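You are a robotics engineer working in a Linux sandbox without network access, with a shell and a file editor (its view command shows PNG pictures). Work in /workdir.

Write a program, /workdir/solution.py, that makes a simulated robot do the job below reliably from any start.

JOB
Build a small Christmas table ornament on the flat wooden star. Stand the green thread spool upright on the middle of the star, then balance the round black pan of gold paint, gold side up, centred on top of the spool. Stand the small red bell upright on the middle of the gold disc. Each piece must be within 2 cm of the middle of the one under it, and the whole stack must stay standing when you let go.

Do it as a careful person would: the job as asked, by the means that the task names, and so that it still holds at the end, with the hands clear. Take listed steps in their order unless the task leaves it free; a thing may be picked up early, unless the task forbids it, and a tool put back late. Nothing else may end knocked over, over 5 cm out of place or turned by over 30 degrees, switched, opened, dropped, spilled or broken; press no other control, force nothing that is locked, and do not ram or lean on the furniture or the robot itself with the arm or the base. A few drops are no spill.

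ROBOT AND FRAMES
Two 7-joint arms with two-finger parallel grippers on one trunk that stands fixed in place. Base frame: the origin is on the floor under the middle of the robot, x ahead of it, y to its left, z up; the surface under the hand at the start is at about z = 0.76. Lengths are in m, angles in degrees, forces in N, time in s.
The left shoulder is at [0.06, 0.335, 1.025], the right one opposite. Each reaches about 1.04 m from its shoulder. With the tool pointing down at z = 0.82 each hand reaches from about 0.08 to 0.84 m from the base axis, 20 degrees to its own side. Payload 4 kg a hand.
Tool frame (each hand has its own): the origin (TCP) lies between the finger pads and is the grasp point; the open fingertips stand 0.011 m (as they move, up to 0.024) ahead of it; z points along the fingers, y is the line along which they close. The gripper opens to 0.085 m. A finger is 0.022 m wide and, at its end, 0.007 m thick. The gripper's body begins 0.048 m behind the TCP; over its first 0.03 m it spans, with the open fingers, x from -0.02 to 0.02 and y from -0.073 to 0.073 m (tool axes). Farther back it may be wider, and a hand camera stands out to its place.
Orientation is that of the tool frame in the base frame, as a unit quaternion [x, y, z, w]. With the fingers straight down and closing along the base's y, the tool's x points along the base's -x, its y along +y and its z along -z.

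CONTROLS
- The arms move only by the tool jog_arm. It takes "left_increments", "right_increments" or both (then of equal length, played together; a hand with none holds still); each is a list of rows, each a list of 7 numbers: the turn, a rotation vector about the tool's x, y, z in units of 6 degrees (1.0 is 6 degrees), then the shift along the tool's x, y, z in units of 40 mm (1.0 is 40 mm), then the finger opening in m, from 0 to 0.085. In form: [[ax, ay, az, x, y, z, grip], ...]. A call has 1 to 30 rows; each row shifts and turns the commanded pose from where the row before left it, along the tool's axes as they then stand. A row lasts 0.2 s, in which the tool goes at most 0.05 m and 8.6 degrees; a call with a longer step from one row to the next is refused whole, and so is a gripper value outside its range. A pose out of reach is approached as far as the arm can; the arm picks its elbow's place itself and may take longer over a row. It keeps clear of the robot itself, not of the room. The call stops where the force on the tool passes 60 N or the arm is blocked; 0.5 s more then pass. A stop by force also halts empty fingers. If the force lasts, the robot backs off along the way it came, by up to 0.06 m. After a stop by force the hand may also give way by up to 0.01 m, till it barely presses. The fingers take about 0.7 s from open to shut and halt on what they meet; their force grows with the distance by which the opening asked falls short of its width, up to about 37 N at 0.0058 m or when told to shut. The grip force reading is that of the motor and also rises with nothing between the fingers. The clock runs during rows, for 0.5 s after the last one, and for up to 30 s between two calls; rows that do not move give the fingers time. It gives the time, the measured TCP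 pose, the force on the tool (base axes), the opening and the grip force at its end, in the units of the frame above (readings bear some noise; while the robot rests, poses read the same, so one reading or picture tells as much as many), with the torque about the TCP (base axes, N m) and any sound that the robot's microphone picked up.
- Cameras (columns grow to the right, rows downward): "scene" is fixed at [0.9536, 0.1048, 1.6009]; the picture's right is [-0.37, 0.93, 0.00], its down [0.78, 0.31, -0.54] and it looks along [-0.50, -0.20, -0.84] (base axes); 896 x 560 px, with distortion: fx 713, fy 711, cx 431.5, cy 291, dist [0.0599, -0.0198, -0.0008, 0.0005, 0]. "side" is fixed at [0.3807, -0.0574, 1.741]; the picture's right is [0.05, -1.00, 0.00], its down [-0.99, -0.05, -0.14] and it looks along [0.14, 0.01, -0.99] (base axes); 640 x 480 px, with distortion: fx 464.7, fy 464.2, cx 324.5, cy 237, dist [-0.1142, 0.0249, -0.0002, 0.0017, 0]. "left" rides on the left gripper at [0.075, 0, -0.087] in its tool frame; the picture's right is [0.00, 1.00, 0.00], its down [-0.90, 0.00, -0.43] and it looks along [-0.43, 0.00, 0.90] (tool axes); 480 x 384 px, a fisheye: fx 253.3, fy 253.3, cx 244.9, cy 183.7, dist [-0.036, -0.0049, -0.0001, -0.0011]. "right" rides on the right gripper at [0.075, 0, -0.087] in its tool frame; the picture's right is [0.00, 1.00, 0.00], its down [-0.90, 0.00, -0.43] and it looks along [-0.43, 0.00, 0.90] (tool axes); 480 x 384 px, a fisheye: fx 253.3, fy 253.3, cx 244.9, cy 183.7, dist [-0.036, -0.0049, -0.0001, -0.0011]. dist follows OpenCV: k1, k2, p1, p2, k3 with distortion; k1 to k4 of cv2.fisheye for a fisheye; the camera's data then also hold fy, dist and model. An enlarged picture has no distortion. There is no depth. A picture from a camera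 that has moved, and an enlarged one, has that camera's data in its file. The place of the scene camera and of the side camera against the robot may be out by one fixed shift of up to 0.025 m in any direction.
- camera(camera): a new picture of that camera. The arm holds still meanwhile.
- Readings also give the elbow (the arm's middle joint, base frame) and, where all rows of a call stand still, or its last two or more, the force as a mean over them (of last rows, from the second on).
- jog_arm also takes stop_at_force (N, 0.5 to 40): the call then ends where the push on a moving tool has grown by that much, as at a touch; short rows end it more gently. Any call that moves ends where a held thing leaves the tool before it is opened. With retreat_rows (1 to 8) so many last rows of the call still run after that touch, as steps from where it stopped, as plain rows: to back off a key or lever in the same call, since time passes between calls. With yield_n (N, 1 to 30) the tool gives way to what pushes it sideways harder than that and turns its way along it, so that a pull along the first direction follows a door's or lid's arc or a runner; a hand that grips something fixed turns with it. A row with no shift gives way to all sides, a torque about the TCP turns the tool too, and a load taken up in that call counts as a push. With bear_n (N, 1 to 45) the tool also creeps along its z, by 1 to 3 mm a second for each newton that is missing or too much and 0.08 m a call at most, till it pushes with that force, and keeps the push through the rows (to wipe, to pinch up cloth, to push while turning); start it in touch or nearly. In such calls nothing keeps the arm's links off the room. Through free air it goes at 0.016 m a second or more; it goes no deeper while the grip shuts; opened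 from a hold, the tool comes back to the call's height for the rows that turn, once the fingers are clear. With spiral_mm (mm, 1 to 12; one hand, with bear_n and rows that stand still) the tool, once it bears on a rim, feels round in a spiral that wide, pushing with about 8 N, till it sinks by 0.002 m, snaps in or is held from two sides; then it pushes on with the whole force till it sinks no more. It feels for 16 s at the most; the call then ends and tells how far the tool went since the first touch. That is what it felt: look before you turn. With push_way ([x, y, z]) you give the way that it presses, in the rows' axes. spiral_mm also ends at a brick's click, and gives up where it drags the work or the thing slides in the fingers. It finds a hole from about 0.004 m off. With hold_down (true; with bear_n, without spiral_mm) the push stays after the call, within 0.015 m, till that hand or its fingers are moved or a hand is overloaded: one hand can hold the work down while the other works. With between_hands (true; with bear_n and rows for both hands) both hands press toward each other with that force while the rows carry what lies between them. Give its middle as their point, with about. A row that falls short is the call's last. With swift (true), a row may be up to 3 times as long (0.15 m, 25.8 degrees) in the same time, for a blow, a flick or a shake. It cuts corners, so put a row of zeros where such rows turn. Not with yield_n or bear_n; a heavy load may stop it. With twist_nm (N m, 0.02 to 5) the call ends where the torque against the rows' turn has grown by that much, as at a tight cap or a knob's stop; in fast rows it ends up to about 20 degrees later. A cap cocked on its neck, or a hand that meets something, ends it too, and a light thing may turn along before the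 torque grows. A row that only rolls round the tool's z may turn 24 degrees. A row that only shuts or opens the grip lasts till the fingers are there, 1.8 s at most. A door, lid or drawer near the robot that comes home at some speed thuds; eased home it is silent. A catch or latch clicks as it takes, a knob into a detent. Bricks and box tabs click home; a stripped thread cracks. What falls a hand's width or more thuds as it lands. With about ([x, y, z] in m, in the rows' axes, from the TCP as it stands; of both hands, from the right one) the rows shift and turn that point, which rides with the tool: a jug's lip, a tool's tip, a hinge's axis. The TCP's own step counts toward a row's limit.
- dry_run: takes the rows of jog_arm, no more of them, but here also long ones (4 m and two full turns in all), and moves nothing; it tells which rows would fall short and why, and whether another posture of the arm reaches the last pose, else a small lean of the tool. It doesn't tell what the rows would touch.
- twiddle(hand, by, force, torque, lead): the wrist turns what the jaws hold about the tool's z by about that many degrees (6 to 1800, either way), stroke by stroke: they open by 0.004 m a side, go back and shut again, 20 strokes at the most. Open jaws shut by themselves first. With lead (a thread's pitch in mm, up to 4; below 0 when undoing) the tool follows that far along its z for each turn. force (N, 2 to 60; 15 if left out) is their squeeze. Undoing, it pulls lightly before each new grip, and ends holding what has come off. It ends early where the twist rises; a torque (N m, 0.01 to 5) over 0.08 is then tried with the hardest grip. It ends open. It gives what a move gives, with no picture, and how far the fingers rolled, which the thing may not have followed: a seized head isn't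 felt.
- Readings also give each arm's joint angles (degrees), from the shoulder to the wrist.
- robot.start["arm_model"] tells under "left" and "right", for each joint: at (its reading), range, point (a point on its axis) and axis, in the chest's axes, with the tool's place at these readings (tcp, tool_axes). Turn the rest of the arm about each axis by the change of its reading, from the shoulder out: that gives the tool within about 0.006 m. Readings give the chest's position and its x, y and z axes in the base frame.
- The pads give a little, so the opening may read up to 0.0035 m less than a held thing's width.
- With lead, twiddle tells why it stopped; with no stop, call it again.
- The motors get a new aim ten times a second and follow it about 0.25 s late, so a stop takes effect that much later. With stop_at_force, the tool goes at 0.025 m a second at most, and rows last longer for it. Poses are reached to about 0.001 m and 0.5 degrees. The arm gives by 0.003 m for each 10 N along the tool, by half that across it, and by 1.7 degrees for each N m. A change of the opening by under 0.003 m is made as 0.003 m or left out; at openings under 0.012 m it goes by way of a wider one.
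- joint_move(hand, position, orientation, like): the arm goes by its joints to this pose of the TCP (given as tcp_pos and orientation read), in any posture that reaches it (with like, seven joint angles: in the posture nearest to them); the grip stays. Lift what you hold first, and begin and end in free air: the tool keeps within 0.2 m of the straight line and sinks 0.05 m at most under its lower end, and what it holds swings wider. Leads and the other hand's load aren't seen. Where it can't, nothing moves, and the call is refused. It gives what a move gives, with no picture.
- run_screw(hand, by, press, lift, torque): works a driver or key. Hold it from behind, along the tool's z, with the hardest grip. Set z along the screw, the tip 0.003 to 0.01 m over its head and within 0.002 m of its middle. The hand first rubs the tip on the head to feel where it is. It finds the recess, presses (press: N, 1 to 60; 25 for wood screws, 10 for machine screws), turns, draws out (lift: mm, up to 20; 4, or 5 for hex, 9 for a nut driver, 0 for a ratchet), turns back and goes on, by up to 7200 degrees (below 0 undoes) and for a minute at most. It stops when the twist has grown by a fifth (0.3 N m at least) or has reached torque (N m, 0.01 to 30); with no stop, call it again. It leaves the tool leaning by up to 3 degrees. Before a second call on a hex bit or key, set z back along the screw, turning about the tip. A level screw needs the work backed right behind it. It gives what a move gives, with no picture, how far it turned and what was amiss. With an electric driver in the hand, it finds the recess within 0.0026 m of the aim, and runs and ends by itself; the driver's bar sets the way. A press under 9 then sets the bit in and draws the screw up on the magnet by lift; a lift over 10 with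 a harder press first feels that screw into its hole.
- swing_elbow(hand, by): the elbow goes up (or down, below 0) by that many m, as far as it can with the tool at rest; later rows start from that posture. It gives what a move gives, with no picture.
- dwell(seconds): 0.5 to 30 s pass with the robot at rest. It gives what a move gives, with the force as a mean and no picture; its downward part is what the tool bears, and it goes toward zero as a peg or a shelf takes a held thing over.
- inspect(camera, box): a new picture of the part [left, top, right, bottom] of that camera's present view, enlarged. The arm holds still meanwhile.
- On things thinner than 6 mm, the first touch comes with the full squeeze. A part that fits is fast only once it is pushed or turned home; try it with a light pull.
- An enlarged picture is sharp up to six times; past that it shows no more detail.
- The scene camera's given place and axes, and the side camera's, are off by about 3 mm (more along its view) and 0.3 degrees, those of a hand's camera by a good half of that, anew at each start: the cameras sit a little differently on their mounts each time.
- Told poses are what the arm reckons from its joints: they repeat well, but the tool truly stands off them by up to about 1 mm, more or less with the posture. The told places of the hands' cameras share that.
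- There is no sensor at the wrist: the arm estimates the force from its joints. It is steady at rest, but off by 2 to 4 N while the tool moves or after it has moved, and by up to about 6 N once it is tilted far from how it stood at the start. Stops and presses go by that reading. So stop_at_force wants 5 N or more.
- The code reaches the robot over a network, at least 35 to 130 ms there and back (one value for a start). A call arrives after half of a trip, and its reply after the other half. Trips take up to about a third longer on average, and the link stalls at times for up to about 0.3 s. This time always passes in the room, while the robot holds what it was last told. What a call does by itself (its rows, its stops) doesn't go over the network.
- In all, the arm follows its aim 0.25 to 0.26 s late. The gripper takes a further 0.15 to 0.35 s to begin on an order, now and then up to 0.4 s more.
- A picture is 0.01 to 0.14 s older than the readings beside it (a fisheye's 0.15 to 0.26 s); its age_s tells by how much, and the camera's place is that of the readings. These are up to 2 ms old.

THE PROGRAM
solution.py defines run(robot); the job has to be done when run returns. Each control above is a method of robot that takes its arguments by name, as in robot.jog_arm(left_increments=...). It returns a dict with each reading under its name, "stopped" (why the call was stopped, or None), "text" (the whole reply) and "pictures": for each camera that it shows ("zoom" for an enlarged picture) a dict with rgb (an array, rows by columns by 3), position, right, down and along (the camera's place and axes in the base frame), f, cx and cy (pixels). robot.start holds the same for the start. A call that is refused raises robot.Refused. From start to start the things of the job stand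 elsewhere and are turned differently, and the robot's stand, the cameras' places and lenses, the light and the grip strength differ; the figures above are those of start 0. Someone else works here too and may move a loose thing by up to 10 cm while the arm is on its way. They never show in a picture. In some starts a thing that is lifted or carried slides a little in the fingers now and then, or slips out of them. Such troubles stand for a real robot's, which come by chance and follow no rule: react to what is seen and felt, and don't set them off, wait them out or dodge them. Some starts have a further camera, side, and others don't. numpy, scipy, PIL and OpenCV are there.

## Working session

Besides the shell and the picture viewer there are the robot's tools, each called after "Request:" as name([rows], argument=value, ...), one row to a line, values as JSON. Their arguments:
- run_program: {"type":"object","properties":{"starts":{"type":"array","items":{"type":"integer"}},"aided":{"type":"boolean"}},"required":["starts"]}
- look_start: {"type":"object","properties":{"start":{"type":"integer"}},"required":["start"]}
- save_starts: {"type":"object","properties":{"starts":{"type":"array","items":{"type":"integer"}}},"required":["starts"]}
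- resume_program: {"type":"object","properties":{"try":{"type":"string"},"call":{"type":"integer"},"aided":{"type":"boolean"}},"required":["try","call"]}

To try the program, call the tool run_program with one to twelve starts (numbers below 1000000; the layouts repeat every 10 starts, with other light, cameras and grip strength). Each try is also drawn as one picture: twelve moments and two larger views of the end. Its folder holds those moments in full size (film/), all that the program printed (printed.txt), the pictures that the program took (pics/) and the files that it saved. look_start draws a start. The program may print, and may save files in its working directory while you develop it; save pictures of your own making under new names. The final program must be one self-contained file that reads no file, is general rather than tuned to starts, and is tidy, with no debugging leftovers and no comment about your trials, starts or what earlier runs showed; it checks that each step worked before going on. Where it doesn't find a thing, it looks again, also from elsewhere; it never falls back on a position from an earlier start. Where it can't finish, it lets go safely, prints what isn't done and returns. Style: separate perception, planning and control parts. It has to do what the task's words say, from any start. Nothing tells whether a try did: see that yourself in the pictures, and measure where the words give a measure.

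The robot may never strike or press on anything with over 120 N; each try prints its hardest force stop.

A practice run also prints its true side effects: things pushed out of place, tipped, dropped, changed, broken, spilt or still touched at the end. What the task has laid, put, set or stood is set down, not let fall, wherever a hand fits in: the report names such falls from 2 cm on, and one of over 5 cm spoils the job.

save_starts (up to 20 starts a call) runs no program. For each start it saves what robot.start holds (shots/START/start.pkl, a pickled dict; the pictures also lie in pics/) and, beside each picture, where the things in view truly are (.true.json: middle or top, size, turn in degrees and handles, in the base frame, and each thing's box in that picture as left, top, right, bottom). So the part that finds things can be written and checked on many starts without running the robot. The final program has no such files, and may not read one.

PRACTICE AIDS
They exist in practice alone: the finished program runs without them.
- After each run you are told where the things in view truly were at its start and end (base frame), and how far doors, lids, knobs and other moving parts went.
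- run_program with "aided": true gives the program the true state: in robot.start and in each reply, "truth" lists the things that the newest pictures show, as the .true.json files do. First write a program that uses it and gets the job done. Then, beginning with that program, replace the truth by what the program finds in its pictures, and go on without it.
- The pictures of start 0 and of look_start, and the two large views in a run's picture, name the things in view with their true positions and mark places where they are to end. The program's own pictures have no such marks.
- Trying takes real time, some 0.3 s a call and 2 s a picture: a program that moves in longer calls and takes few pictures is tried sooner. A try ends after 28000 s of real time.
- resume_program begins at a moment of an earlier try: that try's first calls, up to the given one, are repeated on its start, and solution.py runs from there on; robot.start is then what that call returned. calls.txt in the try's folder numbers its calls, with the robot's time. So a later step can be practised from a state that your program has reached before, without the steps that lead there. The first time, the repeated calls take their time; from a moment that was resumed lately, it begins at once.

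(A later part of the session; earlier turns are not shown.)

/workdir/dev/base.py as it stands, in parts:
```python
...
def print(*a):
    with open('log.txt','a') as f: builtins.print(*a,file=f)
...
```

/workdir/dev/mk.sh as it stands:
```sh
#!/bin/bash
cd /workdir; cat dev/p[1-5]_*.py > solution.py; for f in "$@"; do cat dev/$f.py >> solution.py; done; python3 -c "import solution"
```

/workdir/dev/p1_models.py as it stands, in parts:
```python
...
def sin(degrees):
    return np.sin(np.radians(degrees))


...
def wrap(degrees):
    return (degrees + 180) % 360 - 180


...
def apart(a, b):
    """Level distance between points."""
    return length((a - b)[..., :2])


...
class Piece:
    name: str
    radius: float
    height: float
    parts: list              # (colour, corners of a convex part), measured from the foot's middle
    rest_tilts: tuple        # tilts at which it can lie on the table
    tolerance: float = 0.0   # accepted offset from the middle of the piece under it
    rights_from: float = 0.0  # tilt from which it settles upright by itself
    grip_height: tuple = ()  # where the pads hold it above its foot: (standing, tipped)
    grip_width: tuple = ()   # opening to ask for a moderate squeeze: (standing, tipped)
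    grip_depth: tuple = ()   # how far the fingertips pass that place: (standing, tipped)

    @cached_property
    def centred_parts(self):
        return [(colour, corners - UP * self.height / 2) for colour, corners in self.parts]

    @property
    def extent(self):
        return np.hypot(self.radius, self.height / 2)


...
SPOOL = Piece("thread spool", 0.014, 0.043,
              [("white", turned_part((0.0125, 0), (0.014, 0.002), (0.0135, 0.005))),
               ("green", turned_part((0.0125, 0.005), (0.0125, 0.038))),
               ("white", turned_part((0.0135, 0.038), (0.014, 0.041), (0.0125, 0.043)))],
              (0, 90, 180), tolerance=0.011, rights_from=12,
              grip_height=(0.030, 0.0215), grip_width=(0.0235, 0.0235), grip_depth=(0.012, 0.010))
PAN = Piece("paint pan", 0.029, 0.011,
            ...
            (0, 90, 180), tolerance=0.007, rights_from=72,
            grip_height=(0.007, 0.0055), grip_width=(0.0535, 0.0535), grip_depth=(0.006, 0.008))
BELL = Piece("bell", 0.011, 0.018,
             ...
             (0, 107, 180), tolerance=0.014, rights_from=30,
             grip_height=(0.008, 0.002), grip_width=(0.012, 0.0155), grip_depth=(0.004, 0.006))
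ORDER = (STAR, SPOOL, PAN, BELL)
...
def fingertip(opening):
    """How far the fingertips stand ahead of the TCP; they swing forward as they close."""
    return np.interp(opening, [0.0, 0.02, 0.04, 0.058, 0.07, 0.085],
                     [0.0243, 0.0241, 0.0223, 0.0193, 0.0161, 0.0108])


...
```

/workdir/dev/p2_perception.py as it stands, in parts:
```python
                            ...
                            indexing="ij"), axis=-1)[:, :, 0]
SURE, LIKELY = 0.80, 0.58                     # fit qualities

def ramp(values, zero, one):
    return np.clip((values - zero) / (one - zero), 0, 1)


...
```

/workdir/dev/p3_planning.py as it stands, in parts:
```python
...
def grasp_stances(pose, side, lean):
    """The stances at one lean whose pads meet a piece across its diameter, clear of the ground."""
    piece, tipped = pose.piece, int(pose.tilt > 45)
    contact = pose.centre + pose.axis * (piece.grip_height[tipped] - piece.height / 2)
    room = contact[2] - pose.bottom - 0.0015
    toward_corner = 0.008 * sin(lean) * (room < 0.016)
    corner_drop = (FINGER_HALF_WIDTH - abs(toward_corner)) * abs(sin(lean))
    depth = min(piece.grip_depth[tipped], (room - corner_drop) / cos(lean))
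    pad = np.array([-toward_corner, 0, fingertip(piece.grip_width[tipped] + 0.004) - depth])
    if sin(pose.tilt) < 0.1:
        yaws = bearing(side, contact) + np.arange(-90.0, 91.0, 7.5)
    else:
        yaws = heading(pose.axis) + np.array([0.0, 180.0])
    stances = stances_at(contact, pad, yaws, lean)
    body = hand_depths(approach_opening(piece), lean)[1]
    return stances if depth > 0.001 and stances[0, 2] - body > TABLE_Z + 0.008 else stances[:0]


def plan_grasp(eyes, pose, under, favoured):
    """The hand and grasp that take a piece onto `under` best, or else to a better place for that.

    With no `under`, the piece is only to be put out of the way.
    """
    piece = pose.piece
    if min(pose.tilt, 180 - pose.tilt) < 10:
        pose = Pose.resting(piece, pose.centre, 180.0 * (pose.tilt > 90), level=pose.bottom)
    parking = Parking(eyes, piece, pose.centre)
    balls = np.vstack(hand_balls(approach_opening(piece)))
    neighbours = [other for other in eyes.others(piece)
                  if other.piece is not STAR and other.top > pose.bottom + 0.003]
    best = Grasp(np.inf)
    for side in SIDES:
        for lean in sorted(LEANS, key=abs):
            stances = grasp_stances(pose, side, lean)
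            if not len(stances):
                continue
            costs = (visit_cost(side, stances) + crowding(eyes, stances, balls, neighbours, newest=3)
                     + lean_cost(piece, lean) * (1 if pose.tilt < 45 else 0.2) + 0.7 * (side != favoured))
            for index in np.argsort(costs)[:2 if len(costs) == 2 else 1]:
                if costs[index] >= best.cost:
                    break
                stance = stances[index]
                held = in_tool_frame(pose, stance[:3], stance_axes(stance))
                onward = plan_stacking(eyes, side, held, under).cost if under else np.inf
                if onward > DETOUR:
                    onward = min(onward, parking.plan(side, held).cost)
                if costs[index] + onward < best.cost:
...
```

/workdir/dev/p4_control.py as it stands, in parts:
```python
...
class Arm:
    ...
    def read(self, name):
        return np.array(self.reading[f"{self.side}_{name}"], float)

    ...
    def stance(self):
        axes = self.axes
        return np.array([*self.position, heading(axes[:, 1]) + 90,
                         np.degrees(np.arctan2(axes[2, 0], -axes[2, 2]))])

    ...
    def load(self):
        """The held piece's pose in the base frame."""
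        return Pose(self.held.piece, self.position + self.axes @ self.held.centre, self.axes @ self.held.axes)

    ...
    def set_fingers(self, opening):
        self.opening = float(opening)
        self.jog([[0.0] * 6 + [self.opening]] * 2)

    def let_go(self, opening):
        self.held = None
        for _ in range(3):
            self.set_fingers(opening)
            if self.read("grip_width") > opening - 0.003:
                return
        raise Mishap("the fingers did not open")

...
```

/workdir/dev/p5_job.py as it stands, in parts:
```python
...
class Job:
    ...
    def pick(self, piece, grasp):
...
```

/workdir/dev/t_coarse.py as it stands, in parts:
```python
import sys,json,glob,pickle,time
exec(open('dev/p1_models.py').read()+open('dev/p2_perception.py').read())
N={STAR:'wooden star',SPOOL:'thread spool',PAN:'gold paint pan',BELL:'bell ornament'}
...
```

```bash
cd /workdir && cat dev/p5_job.py dev/debug.py
```

```text
# =============================================================================
# The job
# =============================================================================

MOST_STEPS = 120


def slanted(ways):
    """The cost of camera directions that are too steep or too flat to show a piece's side."""
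    return ((angle_between(ways, UP) - 42) / 8) ** 2


class Job:
    def __init__(self, robot):
        self.robot = robot
        self.arms = {side: Arm(robot, side) for side in SIDES}
        self.arm = self.arms["right"]       # the arm at work; the other one stays parked
        self.eyes = Eyes(robot)
        self.poses = self.eyes.poses
        self.examined = set()               # pieces measured from close by since the last handling
        self.last_places = {}

    def use(self, side):
        if side != self.arm.side:
            self.arm.park()
            self.arm = self.arms[side]

    # ---- looking -------------------------------------------------------------------------------

    def look_at(self, target, radius, wish):
        """Moves a hand's camera to where it sees a target, and takes a picture."""
        for arm in sorted(self.arms.values(), key=lambda arm: arm is not self.arm):
            stance = plan_look(arm.side, arm.stance, arm.mounted_lens, WIDE_OPEN, target, radius, wish)
            if stance is not None:
                self.use(arm.side)
                arm.rise()
                arm.opening = WIDE_OPEN
                arm.travel(stance)
                return self.eyes.picture(arm.side)
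        raise Mishap("no hand can get a view of that place")

    def glance(self, cameras):
        """Seeks every missing piece with the given cameras as they stand."""
        views = {camera: self.eyes.picture(camera) for camera in cameras}
        for piece in reversed(ORDER):
            if piece not in self.poses:
                pose = self.eyes.sight(piece, views)
                if pose:
                    self.poses[piece] = pose

    def find(self, piece):
        """Seeks a piece with the fixed cameras, then with the arms away, then all over the table."""
        self.glance(self.eyes.fixed + [self.arm.side])
        if piece not in self.poses:
            self.arm.park()
            self.glance(self.eyes.fixed)
        places = [np.array([x, y, TABLE_Z]) for y in (-0.33, -0.1, 0.1, 0.35) for x in (0.48, 0.78)]
        if piece in self.last_places:
            places.sort(key=lambda place: apart(place, self.last_places[piece]))
            places.insert(0, self.last_places[piece])
        for place in places:
            if piece in self.poses:
                return
            self.use("left" if place[1] > 0 else "right")
            view = self.look_at(place, 0.06, slanted)
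            pose = self.eyes.sight(piece, {self.arm.side: view})
            if pose:
                self.poses[piece] = pose
        if piece not in self.poses:
            raise Hopeless(f"the {piece.name} is nowhere to be seen")

    def close_ups(self, wide, group):
        """An enlarged view of each pose; one view serves for pieces that stand on one another."""
        views = {}
        for pose in sorted(group, key=lambda pose: -pose.piece.extent):
            radius = pose.piece.extent
            views[pose.piece] = (
                next((view for view in views.values() if view and view.shows(pose.centre, radius + 0.008)), None)
                or self.eyes.enlarge(self.arm.side, wide, pose.centre, radius + 0.03) or wide)
        return views

    def examine(self, piece):
        """Measures a piece and its neighbours from two sides with the hand's camera."""
        site = self.last_places[piece] = self.poses[piece].centre
        group = [pose for pose in self.poses.values() if apart(pose.centre, site) < 0.08]
        radius = 0.05 if len(group) > 1 else piece.extent + 0.015
        site = np.mean([pose.centre for pose in group if apart(pose.centre, site) < 0.03], axis=0)
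        first = self.look_at(site, radius, slanted)
        first_views = self.close_ups(first, group)
        second = self.look_at(site, radius, lambda ways: (
            slanted(ways) + 8 * ramp(angle_between(ways, first.position - site), 50, 0) ** 1.5))
        second_views = self.close_ups(second, group)
        measured = []
        for pose in sorted(group, key=lambda pose: -pose.top):
            views = [first_views[pose.piece], second_views[pose.piece]]
            pose = self.eyes.recognise(pose.piece, views, pose.centre, max(pose.bottom, TABLE_Z))
            if pose.piece is SPOOL and pose.quality > LIKELY:
                pose = self.check_spool_ends(pose, views)
            self.eyes.note(pose)
            measured.append(pose)
        for pose in reversed(measured):
            self.eyes.note(pose)
        self.examined |= {pose.piece for pose in measured if pose.piece in self.poses}

    def check_spool_ends(self, pose, views):
        """Tells the spool's top from its foot, from one more side if neither end shows well."""
        if any(other.bottom > pose.centre[2] and apart(other.centre, pose.centre) < 0.03
               for other in self.eyes.others(SPOOL)):
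            return pose if pose.tilt < 90 else replace(pose, axes=pose.axes * [1, -1, -1])
        view = max(views, key=lambda view: abs(end_on(pose, view)))
        if abs(end_on(pose, view)) < 0.5:
            wide = self.look_at(pose.centre, 0.035, lambda ways: 20 * (1 - np.abs(ways @ pose.axis)))
            view = self.close_ups(wide, [pose])[SPOOL]
        seen = fit(pose, [view], self.eyes.others(SPOOL), SLIDING)
        return replace(pose, axes=orient_spool(replace(seen, axes=pose.axes), view).axes)

    def recheck(self, pose, freedom):
        """Measures a piece once more with the hand's camera as it stands."""
        view = self.eyes.enlarge(self.arm.side, self.arm.lens, pose.centre, pose.piece.extent + 0.016)
        return fit(pose, [view], self.eyes.others(pose.piece), freedom) if view else replace(pose, quality=0.0)

    # ---- handling ------------------------------------------------------------------------------

    def pick(self, piece, grasp):
        arm, pose = self.arm, self.poses[piece]
        arm.rise()
        arm.opening = approach_opening(piece)
        arm.travel(overhead(grasp.stance))
        arm.follow(raised(grasp.stance, min(0.045, arm.position[2] - grasp.stance[2])), CARRYING)
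        arm.feel_down(grasp.stance[2] + 0.008, GENTLE, grasp.stance[2] + 0.008)
        seen = self.recheck(pose, RESTING)
        if seen.quality < 0.4 or apart(seen.centre, pose.centre) > 0.007:
            del self.poses[piece]
            raise Mishap(f"the {piece.name} is no longer where it was")
        if arm.position[2] > grasp.stance[2] + 0.011:
            raise Mishap(f"the hand met something above the {piece.name}")
        arm.follow(grasp.stance, 1.5 * CREEPING, stop_at_force=TOUCH)
        arm.set_fingers(grasp.width)
        if arm.read("finger_force") < 6 and grasp.width > 0.015:
            arm.set_fingers(grasp.width - 0.003)
        del self.poses[piece]
        if not arm.grips_something() or arm.read("grip_width") > 2 * piece.radius + 0.004:
            raise Mishap(f"the fingers did not get hold of the {piece.name}")
        arm.held = in_tool_frame(pose, arm.position, arm.axes)

    def carry(self, stance):
        arm = self.arm
        arm.follow(plan_carry(self.eyes, arm.side, arm.stance, stance, arm.held), CARRYING)

    def measure_load(self):
        """The held piece's pose in the tool frame as the camera sees it, since it may have slid."""
        arm = self.arm
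        seen = self.recheck(arm.load, HELD)
        return in_tool_frame(seen, arm.position, arm.axes) if seen.quality > 0.45 else arm.held

    def set_down(self, stance, sunk):
        """Lowers the held piece until it is borne; `sunk` is how far it seems to have slid down."""
        arm = self.arm
        expected = stance[2] - sunk
        above = raised(stance, max(-sunk, 0) + 0.007)
        arm.follow(raised(above, 0.008), CARRYING)
        arm.follow(above, GENTLE, stop_at_force=TOUCH)
        return arm.feel_down(min(expected, stance[2]) - 0.005, CREEPING, expected)

    def release(self, level):
        arm = self.arm
        pose = arm.load
        arm.let_go(min(approach_opening(pose.piece) + 0.01 * (pose.tilt > 15), WIDE_OPEN))
        self.poses[pose.piece] = pose.set_on(level)
        arm.rise()

    def stack(self, under):
        """Stands the held piece on the top of the stack; tells whether that could be done."""
        arm, eyes = self.arm, self.eyes
        release = plan_stacking(eyes, arm.side, arm.held, under)
        if release.cost > DETOUR:
            return False
        self.carry(plan_last_look(eyes, arm.side, arm.stance, arm.mounted_lens, arm.held, release.stance, under))
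        seen = self.recheck(under, RESTING)
        if seen.quality < SURE:
            found = eyes.sight(under.piece, {arm.side: eyes.picture(arm.side)}, near=under.centre)
            seen = found if found and found.quality > seen.quality else seen
        if seen.quality < 0.45 or seen.tilt > 12:
            return False
        if under.piece is not STAR and apart(seen.centre, under.centre) > 0.012:
            return False
        under = self.poses[under.piece] = seen.set_on(TABLE_Z if under.piece is STAR else under.bottom)
        held = self.measure_load()
        release = plan_stacking(eyes, arm.side, held, under, keep_yaw=release.stance[3])
        if release.cost > DETOUR:
            return False
        sunk = load_depth(held, release.stance[4]) - load_depth(arm.held, release.stance[4])
        arm.held = held
        arm.follow(sweep(arm.side, arm.stance, raised(release.stance, arm.position[2] - release.stance[2])), CARRYING)
        if not self.set_down(release.stance, sunk):
            return False
        self.release(under.top)
        return True

    def put_aside(self):
        """Sets the held piece down on a spare place of the table."""
        arm = self.arm
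        release = Parking(self.eyes, arm.held.piece, arm.load.centre).plan(arm.side, arm.held)
        if release.stance is None:
            arm.feel_down(TABLE_Z, GENTLE, TABLE_Z)
        else:
            self.carry(raised(release.stance, 0.03))
            self.set_down(release.stance, 0.0)
        self.release(TABLE_Z)

    def recover(self):
        """Brings the hand, empty and open, back above the things on the table."""
        arm = self.arm
        if arm.held:
            self.put_aside()
        arm.let_go(min(max(arm.opening, arm.read("grip_width")) + 0.012, WIDE_OPEN))
        arm.rise()

    # ---- deciding ------------------------------------------------------------------------------

    def step(self):
        """Does the next thing that the job needs; tells whether the ornament stands finished."""
        if STAR not in self.poses:
            self.find(STAR)
        built = built_pieces(self.poses)
        if len(built) > 1 and built[-1] not in self.examined:
            self.examine(built[-1])
            return False
        if len(built) == len(ORDER):
            return True
        piece, under = ORDER[len(built)], self.poses[built[-1]]
        if piece not in self.poses:
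            self.find(piece)
            return False
        blocker = piece_in_the_way(self.poses, piece)
        if blocker:
            piece, under = blocker, None
        grasp = plan_grasp(self.eyes, self.poses[piece], under, self.arm.side)
        if piece not in self.examined:
            self.use(grasp.side or self.arm.side)
            self.examine(piece)
            return False
        if grasp.stance is None:
            raise Hopeless(f"no hand can grasp the {piece.name} where it lies")
        self.use(grasp.side)
        self.examined.discard(piece)
        self.pick(piece, grasp)
        self.examined.clear()
        if not (under and self.stack(under)):
            self.put_aside()
        return False

    def build(self):
        for arm in self.arms.values():
            arm.unwind()
            arm.park()
        for _ in range(MOST_STEPS):
            try:
                if self.step():
                    return
            except (Mishap, self.robot.Refused) as mishap:
                print(f"Looking again: {mishap}")
                self.recover()
        raise Hopeless("too many tries went wrong")


def run(robot):
    job = Job(robot)
    try:
        job.build()
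        print("The ornament stands.")
    except (Hopeless, Mishap, robot.Refused) as reason:
        print(f"Not done: {reason}")
    job.arm.park()


# ---- development logging ----
import time as _time, pickle as _pickle
_N={'thread spool':'spool','wooden star':'star','gold paint pan':'pan','bell ornament':'bell'}
_S={'n':0,'truth':{}, 'clock':0}
np.set_printoptions(precision=4,suppress=True,linewidth=200)
def LOG(*a):
    with open('log.txt','a') as f: print(f"[{_S['n']:3d} {_S['clock']:5.0f}]",*a,file=f)
def _p(p):
    return 'None' if p is None else f"{p.piece.name.split()[-1]} c={p.centre.round(4)} tilt={p.tilt:.0f} hd={heading(p.axis):.0f} bot={p.bottom:.4f} q={p.quality:.2f}"
def _err(p):
    t=_S['truth'].get(p.piece.name.split()[-1]) if p is not None else None
    if not t: return ''
    c=np.array(t['centre'])
    if p.piece is STAR: c=c-0.0043*np.array([cos(t['yaw']+90),sin(t['yaw']+90),0])
    return f" err={((p.centre-c)*1000).round(1)} ttilt={t['tilt']}"
class _Spy:
    def __init__(s,r): s._r=r; s.start=r.start; s.Refused=r.Refused; s._t(r.start)
    def _t(s,rep):
        for t in rep.get('truth') or []:
            if t['name'] in _N:
                k=_N[t['name']];o=_S['truth'].get(k);_S['truth'][k]=t
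                if o is None or length(np.array(o['centre'])-t['centre'])>.0015 or abs(o['tilt']-t['tilt'])>2: LOG('      truth',k,t['centre'],t['tilt'])
    def __getattr__(s,name):
        def f(**kw):
            rep=getattr(s._r,name)(**kw);_S['n']+=1;_S['clock']=rep.get('clock',_S['clock'])
            if name in('jog_arm','swing_elbow','joint_move'):
                h=kw.get('hand') or ('left' if 'left_increments' in kw else 'right')
                LOG('   ',name[:5],h[0],len(kw.get(h+'_increments',[])),rep[h+'_tcp_pos'],'w',rep[h+'_grip_width'],rep[h+'_finger_force'],'Fz',rep[h+'_force'][2],'q',[int(x) for x in rep[h+'_joint angles']],'ey',rep[h+'_elbow'][1],(rep['stopped'] or '')[:75].replace('the force on the tool changed by as much as','TOUCH'), 'SHORT' if 'out of reach' in rep['text'] else '')
            else: LOG('   ',name,kw.get('camera',''),kw.get('box',''))
            s._t(rep);return rep
        return f
def _wrap(owner,name,show):
    g=owner[name] if isinstance(owner,dict) else getattr(owner,name)
    def f(*a,**k):
        t=_time.process_time();r=g(*a,**k);LOG(name,show(a,r),f'({_time.process_time()-t:.1f}s)');return r
    if isinstance(owner,dict): owner[name]=f
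    else: setattr(owner,name,f)
_wrap(Eyes,'recognise',lambda a,r:f'{len(a[2])}v '+_p(r)+_err(r))
_wrap(Job,'recheck',lambda a,r:_p(r)+_err(r)+f' moved={((r.centre-a[1].centre)*1000).round(1)}')
_wrap(Job,'check_spool_ends',lambda a,r:_p(r))
_wrap(Job,'stack',lambda a,r:r)
_wrap(Job,'put_aside',lambda a,r:r)
_wrap(Job,'set_down',lambda a,r:f'{a[1]} sunk={a[2]:.4f} touched={r} dz={a[0].arm.position[2]-a[1][2]:.4f}')
_wrap(globals(),'plan_grasp',lambda a,r:f'{a[1].piece.name} {r}')
_run=run
def run(robot):
    import builtins
    op=builtins.print
    def pr(*a,**k):
        if 'file' not in k: LOG('PRINT',*a)
        op(*a,**k)
    globals()['print']=pr
    _run(_Spy(robot))
```

```bash
cd /workdir && ls runs; sed -n 1,130p runs/006_start4/log.txt | cut -c1-220
```

```text
002_start6
003_start3
003_start4
003_start6
004_start2
005_start2
006_start4
[  0     0]       truth spool [0.748, 0.177, 0.781] 0
[  0     0]       truth star [0.414, 0.021, 0.762] 0
[  0     0]       truth pan [0.41, -0.246, 0.765] 0
[  0     0]       truth bell [0.403, -0.163, 0.769] 0
[  1     3]     jog_a l 12 [0.4986, 0.2147, 0.9827] w 0.0852 0.2 Fz 0.5 q [-4, 25, -28, 88, 13, 68, 59] ey 0.351  
[  2     5]     jog_a l 9 [0.4989, 0.2149, 0.9826] w 0.0852 0.1 Fz 0.6 q [6, 23, -12, 89, 5, 67, -4] ey 0.3171  
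[  3     7]     jog_a l 5 [0.3295, 0.3362, 0.9991] w 0.0852 0.1 Fz 0.7 q [-7, -1, -5, 117, 0, 63, 2] ey 0.3331  
[  4    10]     jog_a r 12 [0.4956, -0.2243, 0.9822] w 0.0852 0.1 Fz 0.8 q [-7, 25, -31, 89, 14, 68, 58] ey -0.3599  
[  5    12]     jog_a r 9 [0.4948, -0.2241, 0.9811] w 0.0852 0.1 Fz -0.9 q [3, 23, -14, 90, 6, 67, -5] ey -0.326  
[  6    14]     jog_a r 5 [0.3303, -0.3353, 1.0003] w 0.0852 0.1 Fz -0.5 q [-10, -1, -8, 117, 0, 64, 2] ey -0.333  
[  7    14]     camera scene 
[  8    14]     camera side 
[  9    14]     camera right 
[ 10    14]     inspect right [93, 53, 155, 116]
[ 10    14] recognise 1v bell c=[ 0.4025 -0.1621  0.761 ] tilt=0 hd=-69 bot=0.7520 q=0.88 err=[-0.5  0.9 -8. ] ttilt=0 (0.1s)
[ 11    14]     inspect scene [232, 247, 312, 324]
[ 11    14] recognise 1v pan c=[ 0.3939 -0.2424  0.7678] tilt=1 hd=19 bot=0.7617 q=0.82 err=[-16.1   3.6   2.8] ttilt=0 (0.2s)
[ 12    14]     inspect scene [513, 459, 617, 560]
[ 12    14] recognise 1v spool c=[0.7316 0.1773 0.7854] tilt=1 hd=-24 bot=0.7638 q=0.88 err=[-16.4   0.3   4.4] ttilt=0 (0.1s)
[ 13    14]     inspect scene [396, 253, 494, 352]
[ 13    14] recognise 1v star c=[0.402 0.022 0.765] tilt=1 hd=-64 bot=0.7618 q=0.79 err=[-16.3   1.7   3. ] ttilt=0 (0.3s)
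[ 14    14]     inspect side [272, 245, 332, 305]
[ 14    14] recognise 1v star c=[0.4048 0.0163 0.7712] tilt=0 hd=-117 bot=0.7683 q=0.78 err=[-13.4  -4.    9.2] ttilt=0 (0.3s)
[ 15    14]     inspect scene [74, 441, 223, 560]
[ 15    14] recognise 1v star c=[ 0.7559 -0.2891  0.7634] tilt=0 hd=34 bot=0.7608 q=0.09 err=[ 337.7 -309.3    1.4] ttilt=0 (0.3s)
[ 16    14]     inspect scene [138, 383, 270, 510]
[ 16    14] recognise 1v star c=[ 0.6244 -0.251   0.7653] tilt=1 hd=149 bot=0.7621 q=0.18 err=[ 206.2 -271.3    3.3] ttilt=0 (0.4s)
[ 17    14]     inspect side [418, 207, 478, 266]
[ 17    14] recognise 1v star c=[ 0.678  -0.2537  0.7638] tilt=0 hd=50 bot=0.7610 q=0.17 err=[ 259.8 -274.     1.8] ttilt=0 (0.3s)
[ 18    14]     inspect scene [156, 353, 281, 472]
[ 18    14] recognise 1v star c=[ 0.6761 -0.2488  0.7653] tilt=1 hd=74 bot=0.7623 q=0.20 err=[ 257.8 -269.     3.3] ttilt=0 (0.4s)
[ 18    14] plan_grasp thread spool Grasp(cost=np.float64(1.2494654888184482), side='left', stance=array([  0.7311,   0.1782,   0.8051, -58.2119,   5.    ]), width=0.0235) (0.3s)
[ 19    21]     jog_a l 7 [0.6046, 0.3027, 0.8945] w 0.0852 0.1 Fz 1.1 q [2, 27, 0, 127, 3, -19, -2] ey 0.326  
[ 20    21]     camera left 
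[ 21    21]     inspect left [303, 83, 397, 180]
[ 22    23]     jog_a l 5 [0.5756, 0.0876, 0.8944] w 0.0852 0.1 Fz 0.6 q [23, 29, -1, 123, -1, -17, 2] ey 0.252  
[ 23    23]     camera left 
[ 24    23]     inspect left [65, 109, 157, 208]
[ 24    23] recognise 2v spool c=[0.7488 0.1762 0.7844] tilt=1 hd=-141 bot=0.7628 q=0.76 err=[ 0.8 -0.8  3.4] ttilt=0 (0.7s)
[ 24    23] check_spool_ends spool c=[0.7488 0.1762 0.7844] tilt=1 hd=-141 bot=0.7628 q=0.76 (0.0s)
[ 24    23] plan_grasp thread spool Grasp(cost=np.float64(2.7148421082716774), side='left', stance=array([0.7478, 0.1762, 0.8014, 2.0208, 5.    ]), width=0.0235) (0.2s)
[ 25    26]     jog_a l 7 [0.7479, 0.1753, 0.8952] w 0.0464 0.0 Fz 0.0 q [16, 60, 12, 34, -10, 80, -11] ey 0.233  
[ 26    28]     jog_a l 3 [0.749, 0.176, 0.8465] w 0.0464 0.0 Fz 0.2 q [16, 62, 12, 39, -10, 73, -11] ey 0.2279  
[ 27    30]     jog_a l 8 [0.748, 0.1767, 0.8081] w 0.0464 0.1 Fz 0.5 q [16, 64, 12, 42, -10, 69, -10] ey 0.225  
[ 28    30]     inspect left [173, 145, 322, 294]
[ 28    30] recheck spool c=[0.7485 0.1752 0.7825] tilt=0 hd=-50 bot=0.7610 q=0.84 err=[ 0.5 -1.8  1.5] ttilt=0 moved=[-0.3 -1.1  0.8] (0.0s)
[ 29    31]     jog_a l 5 [0.7485, 0.1762, 0.8023] w 0.0464 0.0 Fz 1.8 q [16, 64, 11, 44, -10, 67, -10] ey 0.2259  
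[ 30    33]     jog_a l 2 [0.7486, 0.1762, 0.8026] w 0.0276 13.4 Fz 2.1 q [16, 64, 11, 44, -10, 67, -10] ey 0.2259  
[ 31    36]     jog_a l 12 [0.5923, 0.116, 0.8369] w 0.0276 13.2 Fz 0.3 q [26, 43, 6, 82, -5, 49, -2] ey 0.207  
[ 31    36]       truth spool [0.592, 0.116, 0.816] 0
[ 32    38]     jog_a l 11 [0.446, 0.1011, 0.8976] w 0.0236 0.0 Fz 0.9 q [32, 25, 2, 104, -1, 46, 2] ey 0.2391 stopped in row 9 (left hand): the held thing left the tool; the commanded p 
[ 32    38]       truth spool [0.458, 0.107, 0.774] 89
[ 32    38] PRINT Looking again: the thread spool slipped out of the fingers
[ 33    39]     jog_a l 2 [0.446, 0.1009, 0.8981] w 0.0356 0.1 Fz 1.2 q [32, 25, 2, 104, -1, 46, 2] ey 0.2391  
[ 33    39]       truth spool [0.46, 0.106, 0.774] 90
[ 34    39]     camera scene 
[ 35    39]     camera side 
[ 36    39]     camera left 
[ 37    39]     inspect scene [467, 273, 545, 349]
[ 37    39] recognise 1v spool c=[0.4396 0.1083 0.7717] tilt=89 hd=149 bot=0.7574 q=0.84 err=[-20.4   2.3  -2.3] ttilt=90 (0.1s)
[ 37    39] plan_grasp thread spool Grasp(cost=np.float64(20.526563676067255), side='left', stance=array([  0.4368,   0.11  ,   0.7853, 328.9384,  30.    ]), width=0.0235) (0.2s)
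[ 38    42]     jog_a l 3 [0.5256, 0.0585, 0.8941] w 0.0852 0.1 Fz 0.8 q [31, 38, 2, 80, -1, 61, 1] ey 0.198  
[ 39    42]     camera left 
[ 40    42]     inspect left [194, 197, 297, 298]
[ 41    44]     jog_a l 8 [0.4892, 0.1952, 0.8937] w 0.0852 0.1 Fz 1.0 q [29, 28, 18, 99, -11, 53, -38] ey 0.2328  
[ 42    44]     camera left 
[ 43    44]     inspect left [236, 186, 339, 289]
[ 43    44] recognise 2v spool c=[0.4598 0.1051 0.7752] tilt=88 hd=149 bot=0.7606 q=0.82 err=[-0.2 -0.9  1.2] ttilt=90 (0.2s)
[ 43    44] check_spool_ends spool c=[0.4598 0.1051 0.7752] tilt=88 hd=149 bot=0.7606 q=0.82 (0.0s)
[ 43    44] plan_grasp thread spool Grasp(cost=np.float64(7.300505204775499), side='left', stance=array([  0.4564,   0.1071,   0.7882, 328.9779,  35.    ]), width=0.0235) (0.2s)
[ 44    48]     jog_a l 11 [0.4558, 0.107, 0.8964] w 0.0464 0.0 Fz -0.2 q [23, 17, -6, 133, -4, -6, 6] ey 0.285  
[ 45    49]     jog_a l 3 [0.4577, 0.1069, 0.8332] w 0.0464 0.1 Fz 0.7 q [23, 29, -6, 137, -3, -21, 7] ey 0.2531  
[ 46    51]     jog_a l 8 [0.4574, 0.1065, 0.7957] w 0.0464 0.1 Fz 1.2 q [21, 37, -8, 138, -5, -30, 10] ey 0.241  
[ 47    51]     inspect left [171, 165, 322, 315]
[ 47    51] recheck spool c=[0.4603 0.1057 0.7745] tilt=89 hd=149 bot=0.7601 q=0.74 err=[ 0.3 -0.3  0.5] ttilt=90 moved=[ 0.5  0.6 -0.1] (0.0s)
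[ 48    53]     jog_a l 6 [0.456, 0.1073, 0.7885] w 0.0464 0.1 Fz 1.1 q [20, 38, -9, 138, -4, -31, 9] ey 0.2428  
[ 49    54]     jog_a l 2 [0.4559, 0.1073, 0.7885] w 0.0244 3.2 Fz 0.8 q [20, 38, -9, 138, -4, -31, 9] ey 0.2418  
[ 49    54]       truth spool [0.462, 0.107, 0.774] 91
[ 50    55]     jog_a l 2 [0.4559, 0.1073, 0.7884] w 0.0236 12.7 Fz 0.8 q [20, 38, -9, 138, -4, -31, 9] ey 0.2418  
[ 51    58]     jog_a l 12 [0.4565, 0.1017, 0.9073] w 0.0236 11.6 Fz 1.2 q [35, 30, 8, 93, -5, 59, 1] ey 0.2121  
[ 51    58]       truth spool [0.454, 0.106, 0.893] 53
[ 52    59]     jog_a l 12 [0.459, 0.0891, 0.9078] w 0.02 0.1 Fz 1.5 q [36, 35, 10, 84, -7, 70, -6] ey 0.191 stopped in row 2 (left hand): the held thing left the tool; the commanded p 
[ 52    59]       truth spool [0.447, 0.089, 0.775] 90
[ 52    59] PRINT Looking again: the thread spool slipped out of the fingers
[ 53    60]     jog_a l 2 [0.4591, 0.0889, 0.9077] w 0.0328 0.1 Fz 0.9 q [36, 35, 10, 84, -7, 70, -6] ey 0.1912  
[ 53    60]       truth spool [0.446, 0.087, 0.774] 90
[ 54    60]     camera scene 
[ 55    60]     camera side 
[ 56    60]     camera left 
[ 57    60]     inspect scene [454, 266, 530, 341]
[ 57    60] recognise 1v spool c=[0.4237 0.0888 0.77  ] tilt=89 hd=141 bot=0.7557 q=0.84 err=[-22.3   1.8  -4. ] ttilt=90 (0.1s)
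[ 57    60] plan_grasp thread spool Grasp(cost=np.float64(90.96132156989664), side='left', stance=array([  0.4241,   0.0885,   0.7834, 321.3783,  -5.    ]), width=0.0235) (0.2s)
[ 58    63]     jog_a l 3 [0.51, 0.0392, 0.8942] w 0.0852 0.2 Fz 1.7 q [36, 38, 6, 80, -4, 61, 4] ey 0.18  
[ 59    63]     camera left 
[ 60    63]     inspect left [245, 161, 378, 295]
[ 61    63]     inspect left [199, 195, 300, 296]
[ 62    65]     jog_a l 5 [0.3251, -0.0102, 0.8948] w 0.0852 0.0 Fz 0.2 q [51, 26, 0, 102, 0, 51, 0] ey 0.1861  
[ 63    65]     camera left 
[ 64    65]     inspect left [82, 58, 235, 214]
[ 64    65] recognise 2v spool c=[0.4455 0.086  0.774 ] tilt=89 hd=142 bot=0.7598 q=0.81 err=[-0.5 -1.   0. ] ttilt=90 (0.2s)
[ 64    65] check_spool_ends spool c=[0.4455 0.086  0.774 ] tilt=89 hd=142 bot=0.7598 q=0.81 (0.0s)
[ 64    65] recognise 2v star c=[0.4175 0.0181 0.7637] tilt=1 hd=-56 bot=0.7606 q=0.81 err=[-0.7 -2.1  1.7] ttilt=0 (0.1s)
[ 64    65] plan_grasp thread spool Grasp(cost=np.float64(85.05363264749332), side='left', stance=array([  0.4455,   0.086 ,   0.7877, 321.8613,   0.    ]), width=0.0235) (0.3s)
[ 65    67]     jog_a l 4 [0.446, 0.0853, 0.8935] w 0.0464 0.1 Fz 0.4 q [35, 29, 5, 97, -3, 53, 9] ey 0.214  
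[ 66    68]     jog_a l 3 [0.4459, 0.0861, 0.8328] w 0.0464 0.1 Fz 0.5 q [35, 34, 5, 101, -3, 43, 9] ey 0.1939  
[ 67    70]     jog_a l 8 [0.4453, 0.086, 0.7956] w 0.0464 0.0 Fz 0.8 q [34, 38, 4, 103, -4, 37, 10] ey 0.185  
[ 68    70]     inspect left [169, 145, 324, 300]
[ 68    70] recheck spool c=[0.4457 0.0851 0.7743] tilt=89 hd=142 bot=0.7601 q=0.84 err=[-0.3 -1.9  0.3] ttilt=90 moved=[ 0.2 -0.8  0.1] (0.0s)
[ 69    72]     jog_a l 6 [0.4452, 0.0859, 0.7875] w 0.0464 0.1 Fz 1.4 q [35, 39, 4, 103, -4, 36, 9] ey 0.1802  
[ 70    74]     jog_a l 2 [0.4451, 0.086, 0.7875] w 0.0232 0.1 Fz 1.4 q [35, 39, 4, 103, -4, 36, 9] ey 0.1802  
[ 71    74]     jog_a l 2 [0.4451, 0.086, 0.7875] w 0.0204 0.1 Fz 1.4 q [35, 39, 4, 103, -4, 36, 9] ey 0.1802  
[ 71    74]       truth spool [0.444, 0.085, 0.774] 90
[ 71    74] PRINT Looking again: the fingers did not get hold of the thread spool
[ 72    76]     jog_a l 2 [0.4456, 0.0859, 0.7877] w 0.0324 0.0 Fz 1.4 q [35, 39, 4, 103, -4, 36, 9] ey 0.1802  
[ 73    77]     jog_a l 5 [0.4459, 0.0864, 0.8951] w 0.0324 0.0 Fz -0.5 q [35, 29, 4, 97, -3, 53, 8] ey 0.2161  
[ 74    77]     camera scene 
[ 75    77]     camera side 
[ 76    77]     camera left 
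[ 77    77]     inspect scene [454, 266, 530, 341]
[ 77    77] recognise 1v spool c=[0.4224 0.0873 0.7697] tilt=89 hd=141 bot=0.7553 q=0.84 err=[-21.6   2.3  -4.3] ttilt=90 (0.1s)
[ 77    77] plan_grasp thread spool Grasp(cost=np.float64(20.43539411428273), side='left', stance=array([  0.4199,   0.0893,   0.7833, 321.3078,  30.    ]), width=0.0235) (0.2s)
[ 78    80]     jog_a l 2 [0.5092, 0.0366, 0.8936] w 0.0852 0.0 Fz 0.7 q [36, 38, 5, 80, -3, 61, 3] ey 0.178  
[ 79    80]     camera left 
[ 80    80]     inspect left [238, 147, 376, 285]
[ 81    80]     inspect left [199, 196, 301, 296]
[ 82    82]     jog_a l 8 [0.3718, 0.0014, 0.8941] w 0.0852 0.0 Fz 0.4 q [38, 29, -10, 98, 6, 52, 44] ey 0.2059  
[ 83    82]     camera left 
[ 84    82]     inspect left [125, 102, 276, 254]
[ 85    82]     inspect left [157, 189, 259, 290]
[ 85    82] recognise 2v spool c=[0.445  0.0838 0.7759] tilt=89 hd=142 bot=0.7616 q=0.81 err=[ 1.  -1.2  1.9] ttilt=90 (0.2s)
```

```bash
cd /workdir && ls runs/006_start4/pics | head -60; cat dev/mont.py
```

```text
000_left.json
000_left.png
000_right.json
000_right.png
000_scene.json
000_scene.png
000_side.json
000_side.png
009_scene.json
009_scene.png
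010_side.json
010_side.png
011_right.json
011_right.png
012_zoom.json
012_zoom.png
013_zoom.json
013_zoom.png
014_zoom.json
014_zoom.png
015_zoom.json
015_zoom.png
016_zoom.json
016_zoom.png
017_zoom.json
017_zoom.png
018_zoom.json
018_zoom.png
019_zoom.json
019_zoom.png
020_zoom.json
020_zoom.png
023_left.json
023_left.png
024_zoom.json
024_zoom.png
026_left.json
026_left.png
027_zoom.json
027_zoom.png
032_zoom.json
032_zoom.png
040_scene.json
040_scene.png
041_side.json
041_side.png
042_left.json
042_left.png
043_zoom.json
043_zoom.png
045_left.json
045_left.png
046_zoom.json
046_zoom.png
049_left.json
049_left.png
050_zoom.json
050_zoom.png
055_zoom.json
055_zoom.png
import sys,cv2,numpy as np
def mont(ims,out,cols=3,size=(480,384),labels=None):
    t=[]
    for k,i in enumerate(ims):
        s=min(size[0]/i.shape[1],size[1]/i.shape[0]); j=cv2.resize(i,None,fx=s,fy=s,interpolation=cv2.INTER_AREA if s<1 else cv2.INTER_CUBIC)
        c=np.zeros((size[1],size[0],3),np.uint8);c[:j.shape[0],:j.shape[1]]=j[:size[1],:size[0]]
        if labels: cv2.putText(c,labels[k],(3,14),0,0.45,(255,0,0),1)
        t.append(c)
    while len(t)%cols: t.append(np.zeros_like(t[0]))
    cv2.imwrite(out,np.vstack([np.hstack(t[i:i+cols]) for i in range(0,len(t),cols)]))
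if __name__=='__main__':
    cols=int(sys.argv[1]);w=int(sys.argv[2]);fs=sys.argv[3:]
    mont([cv2.imread(f) for f in fs],'/workdir/v/m.jpg',cols,(w,int(w*.8)),[f.replace('runs/','').replace('pics/','')[:-4] for f in fs])
```

```bash
cd /workdir && python3 dev/mont.py 3 420 runs/006_start4/pics/{024,032,046,050,055}_zoom.png runs/006_start4/pics/07[0-9]_zoom.png; ls runs/006_start4/pics | grep png | sed -n 28,50p
```

```text
049_left.png
050_zoom.png
055_zoom.png
063_scene.png
064_side.png
065_left.png
066_zoom.png
068_left.png
069_zoom.png
070_zoom.png
072_left.png
073_zoom.png
078_zoom.png
086_scene.png
087_side.png
088_left.png
089_zoom.png
091_left.png
092_zoom.png
093_zoom.png
095_left.png
096_zoom.png
098_zoom.png
```

View /workdir/v/m.jpg

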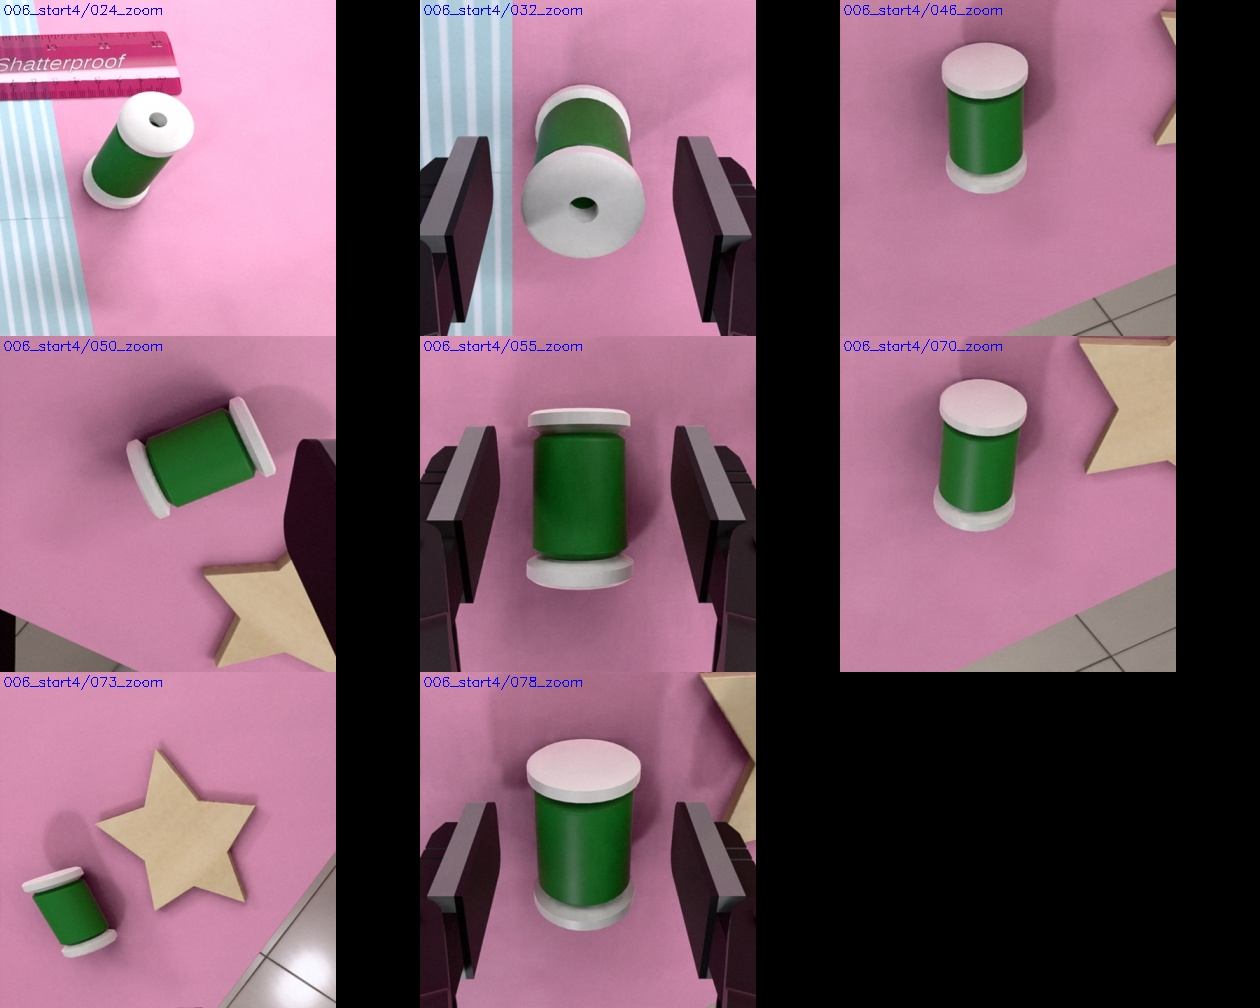

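```bash
cd /workdir && sed -n 66,74p runs/006_start4/calls.txt | cut -c1-200; cat > solution.py <<'E'
def run(robot):
    for g in (0.0235,0.020,0.0165,0.013,0.009,0.0):
        r=robot.jog_arm(left_increments=[[0,0,0,0,0,0,g]]*2)
        print(g,r['left_grip_width'],r['left_finger_force'],r['left_force'],[(t['centre'],t['tilt']) for t in r['truth'] if 'spool' in t['name']])
    robot.inspect(camera='left',box=[169,145,324,300])
    r=robot.jog_arm(left_increments=[[0,0,0,0,0,-0.25,0]]*2)
    print(g,r['left_grip_width'],r['left_finger_force'],r['left_force'],[(t['centre'],t['tilt']) for t in r['truth'] if 'spool' in t['name']])
    robot.inspect(camera='left',box=[169,145,324,300])
    raise SystemExit
E
```

```text
66 68.2 s jog_arm
67 70.4 s jog_arm
68 70.4 s inspect
69 72.2 s jog_arm
70 73.5 s jog_arm
71 74.5 s jog_arm
72 75.8 s jog_arm
73 77.4 s jog_arm
74 77.4 s camera
```

Request:
resume_program(try="006_start4", call=69, aided=true)

```text
start 4: the program ran to its end; ended at 81 s after 9 calls; force stops 0; side effects: spool tipped; spool is still touched; spool was dropped, not set down; picture: runs/007_start4/film.png
truly, at the start (base frame, m): thread spool middle [0.748, 0.177, 0.781], turned -73.0 degrees; wooden star middle [0.414, 0.021, 0.762], turned 80.0 degrees; gold paint pan middle [0.41, -0.246, 0.765], turned -110.0 degrees; bell ornament middle [0.403, -0.163, 0.769], turned -110.0 degrees; gift tag middle [0.665, -0.255, 0.76], its own corners [[0.624, -0.22, 0.76], [0.617, -0.279, 0.76], [0.706, -0.29, 0.76], [0.713, -0.231, 0.76]], 100% lying open; gift tag middle [0.67, -0.16, 0.76], its own corners [[0.623, -0.134, 0.76], [0.628, -0.194, 0.76], [0.717, -0.186, 0.76], [0.712, -0.126, 0.76]], 100% lying open; ink pad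 lid middle [0.674, -0.38, 0.777], turned to -0.0 degrees (shut 0.0, open 150.0); ink pad middle [0.675, -0.38, 0.767], turned -90.0 degrees; creasing pen middle [0.71, 0.026, 0.765], turned 6.0 degrees; paper burnisher middle [0.702, -0.035, 0.763], turned -4.0 degrees; star stamp middle [0.79, -0.28, 0.79], turned -98.0 degrees; striped card middle [0.775, 0.304, 0.76], its own corners [[0.625, 0.414, 0.76], [0.623, 0.2, 0.76], [0.92, 0.196, 0.76], [0.922, 0.411, 0.76]], 100% lying open; ruler middle [0.814, 0.295, 0.761], turned -91.0 degrees; bonbon charm middle [0.704, 0.49, 0.763], turned -117.0 degrees; glue stick cap middle [0.85, -0.07, 0.831], turned -90.0 degrees; glue stick middle [0.85, -0.07, 0.797], turned -90.0 degrees
truly, at the end (base frame, m): thread spool middle [0.445, 0.087, 0.794], turned -128.0 degrees; wooden star middle [0.414, 0.021, 0.762], turned 80.0 degrees; gold paint pan middle [0.41, -0.246, 0.765], turned -110.0 degrees; bell ornament middle [0.403, -0.163, 0.769], turned -110.0 degrees; creasing pen middle [0.71, 0.026, 0.765], turned 6.0 degrees; paper burnisher middle [0.702, -0.035, 0.763], turned -4.0 degrees; gift tag middle [0.67, -0.16, 0.76], its own corners [[0.623, -0.134, 0.76], [0.628, -0.194, 0.76], [0.717, -0.186, 0.76], [0.712, -0.126, 0.76]], 100% lying open; striped card middle [0.775, 0.304, 0.76], its own corners [[0.625, 0.414, 0.76], [0.623, 0.2, 0.76], [0.92, 0.196, 0.76], [0.922, 0.411, 0.76]], 100% lying open; eraser middle [0.835, 0.015, 0.765], turned -70.0 degrees; gift tag middle [0.665, -0.255, 0.76], its own corners [[0.624, -0.22, 0.76], [0.617, -0.279, 0.76], [0.706, -0.29, 0.76], [0.713, -0.231, 0.76]], 100% lying open; ink pad lid middle [0.674, -0.38, 0.777], turned to -0.0 degrees (shut 0.0, open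 150.0); ink pad middle [0.675, -0.38, 0.767], turned -90.0 degrees; ruler middle [0.814, 0.295, 0.761], turned -91.0 degrees; glue stick middle [0.85, -0.07, 0.797], turned -90.0 degrees; glue stick cap middle [0.85, -0.07, 0.831], turned -90.0 degrees; starfish charm middle [0.89, 0.136, 0.764], turned -90.0 degrees
truly, parts that move: ink pad lid turns from 0 (shut) to 150 (open) degrees: -0 at the start, -0 to -0 on the way, -0 at the end
0.0235 0.0232 0.2 [0.3, -0.6, 1.4] [([0.446, 0.087, 0.774], 90)]
0.02 0.0204 0.0 [0.5, -0.7, 1.4] [([0.444, 0.085, 0.774], 90)]
0.0165 0.0164 0.0 [0.1, -0.6, 0.9] [([0.445, 0.086, 0.774], 90)]
0.013 0.0164 13.7 [0.2, -0.6, 1.2] [([0.445, 0.086, 0.774], 90)]
0.009 0.0164 26.0 [0.2, -0.6, 1.1] [([0.445, 0.086, 0.774], 90)]
0.0 0.0164 44.3 [0.2, -0.6, 1.3] [([0.445, 0.086, 0.774], 90)]
0.0 0.0164 43.8 [0.8, -0.6, -0.7] [([0.445, 0.087, 0.795], 90)]
```

```bash
cd /workdir && cat > dev/ed.py <<'E'
import sys
def sub(path, old, new, count=1):
    s=open('/workdir/dev/'+path).read()
    assert s.count(old)>=1, ('missing', path, old[:60])
    assert count==0 or s.count(old)==count, ('count', s.count(old), old[:60])
    open('/workdir/dev/'+path,'w').write(s.replace(old,new))
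P1,P2,P3,P4,P5='p1_models.py','p2_perception.py','p3_planning.py','p4_control.py','p5_job.py'
E
cd dev && python3 - <<'E'
from ed import *
sub(P1,'''    grip_width: tuple = ()   # opening to ask for a moderate squeeze: (standing, tipped)
    grip_depth: tuple = ()   # how far the fingertips pass that place: (standing, tipped)
''','''    grip_width: tuple = ()   # its width there: (standing, tipped)
    grip_depth: tuple = ()   # how far the fingertips pass that place: (standing, tipped)
    squeeze: float = 0.008   # how much narrower than the piece the fingers are told to close
''')
sub(P1,'grip_height=(0.030, 0.0215), grip_width=(0.0235, 0.0235), grip_depth=(0.012, 0.010))','grip_height=(0.0405, 0.0405), grip_width=(0.0276, 0.0276), grip_depth=(0.018, 0.011))')
sub(P1,'grip_width=(0.0535, 0.0535)','grip_width=(0.0575, 0.0575)')
sub(P1,'grip_width=(0.012, 0.0155), grip_depth=(0.004, 0.006))','grip_width=(0.0155, 0.019), grip_depth=(0.004, 0.006),\n             squeeze=0.0035)')
sub(P2,'SURE, LIKELY = 0.80, 0.58','SURE, LIKELY = 0.74, 0.55')
sub(P3,'''    toward_corner = 0.008 * sin(lean) * (room < 0.016)''','''    toward_corner = 0.008 * sin(lean) * ramp(room, 0.016, 0.008)''')
sub(P3,'fingertip(piece.grip_width[tipped] + 0.004)','fingertip(piece.grip_width[tipped])')
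sub(P3,'''    contact = pose.centre + pose.axis * (piece.grip_height[tipped] - piece.height / 2)
''','''    upper_end = -1 if piece is SPOOL and pose.tilt > 135 else 1
    contact = pose.centre + upper_end * pose.axis * (piece.grip_height[tipped] - piece.height / 2)
''')
sub(P3,'def plan_grasp(eyes, pose, under, favoured):','def plan_grasp(eyes, pose, under, favoured, failed):')
sub(P3,'''    With no `under`, the piece is only to be put out of the way.
''','''    With no `under`, the piece is only to be put out of the way. Grasps like the `failed` ones
    are shunned.
''')
sub(P3,'''            for index in np.argsort(costs)[:2''','''            for other in failed:
                costs += 12 * ((apart(stances[:, :3], other.stance[:3]) < 0.02) & (abs(lean - other.stance[4]) < 8)
                               & (np.abs(wrap(stances[:, 3] - other.stance[3])) < 25))
            for index in np.argsort(costs)[:2''')
sub(P4,'''    def let_go(self''','''    def grip(self, width, squeeze):
        """Closes on something of about that width, and farther while the fingers meet nothing."""
        for _ in range(3):
            self.set_fingers(width - squeeze)
            width = self.read("grip_width")
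            if width > self.opening + 0.4 * squeeze or width < 0.014:
                return

    def let_go(self''')
sub(P5,'''        arm.set_fingers(grasp.width)
        if arm.read("finger_force") < 6 and grasp.width > 0.015:
            arm.set_fingers(grasp.width - 0.003)
''','''        arm.grip(grasp.width, piece.squeeze)
''')
sub(P5,'''        self.last_places = {}
''','''        self.last_places = {}
        self.failed_grasps = []
''')
sub(P5,'under, self.arm.side)\n','under, self.arm.side, self.failed_grasps)\n')
sub(P5,'''        self.pick(piece, grasp)
''','''        self.failed_grasps.append(grasp)
        self.pick(piece, grasp)
        self.failed_grasps.pop()
''')
sub(P5,'MOST_STEPS = 120','MOST_STEPS = 60')
E
cd .. && dev/mk.sh debug && python3 -c "
import pickle;s=pickle.load(open('shots/0/start.pkl','rb'));print(s['arm_model']['left']['range'])"
```

```text
[[-175.0, 175.0], [-126.0, 126.0], [-175.0, 175.0], [2.0, 145.0], [-175.0, 175.0], [-117.0, 117.0], [-175.0, 175.0]]
```

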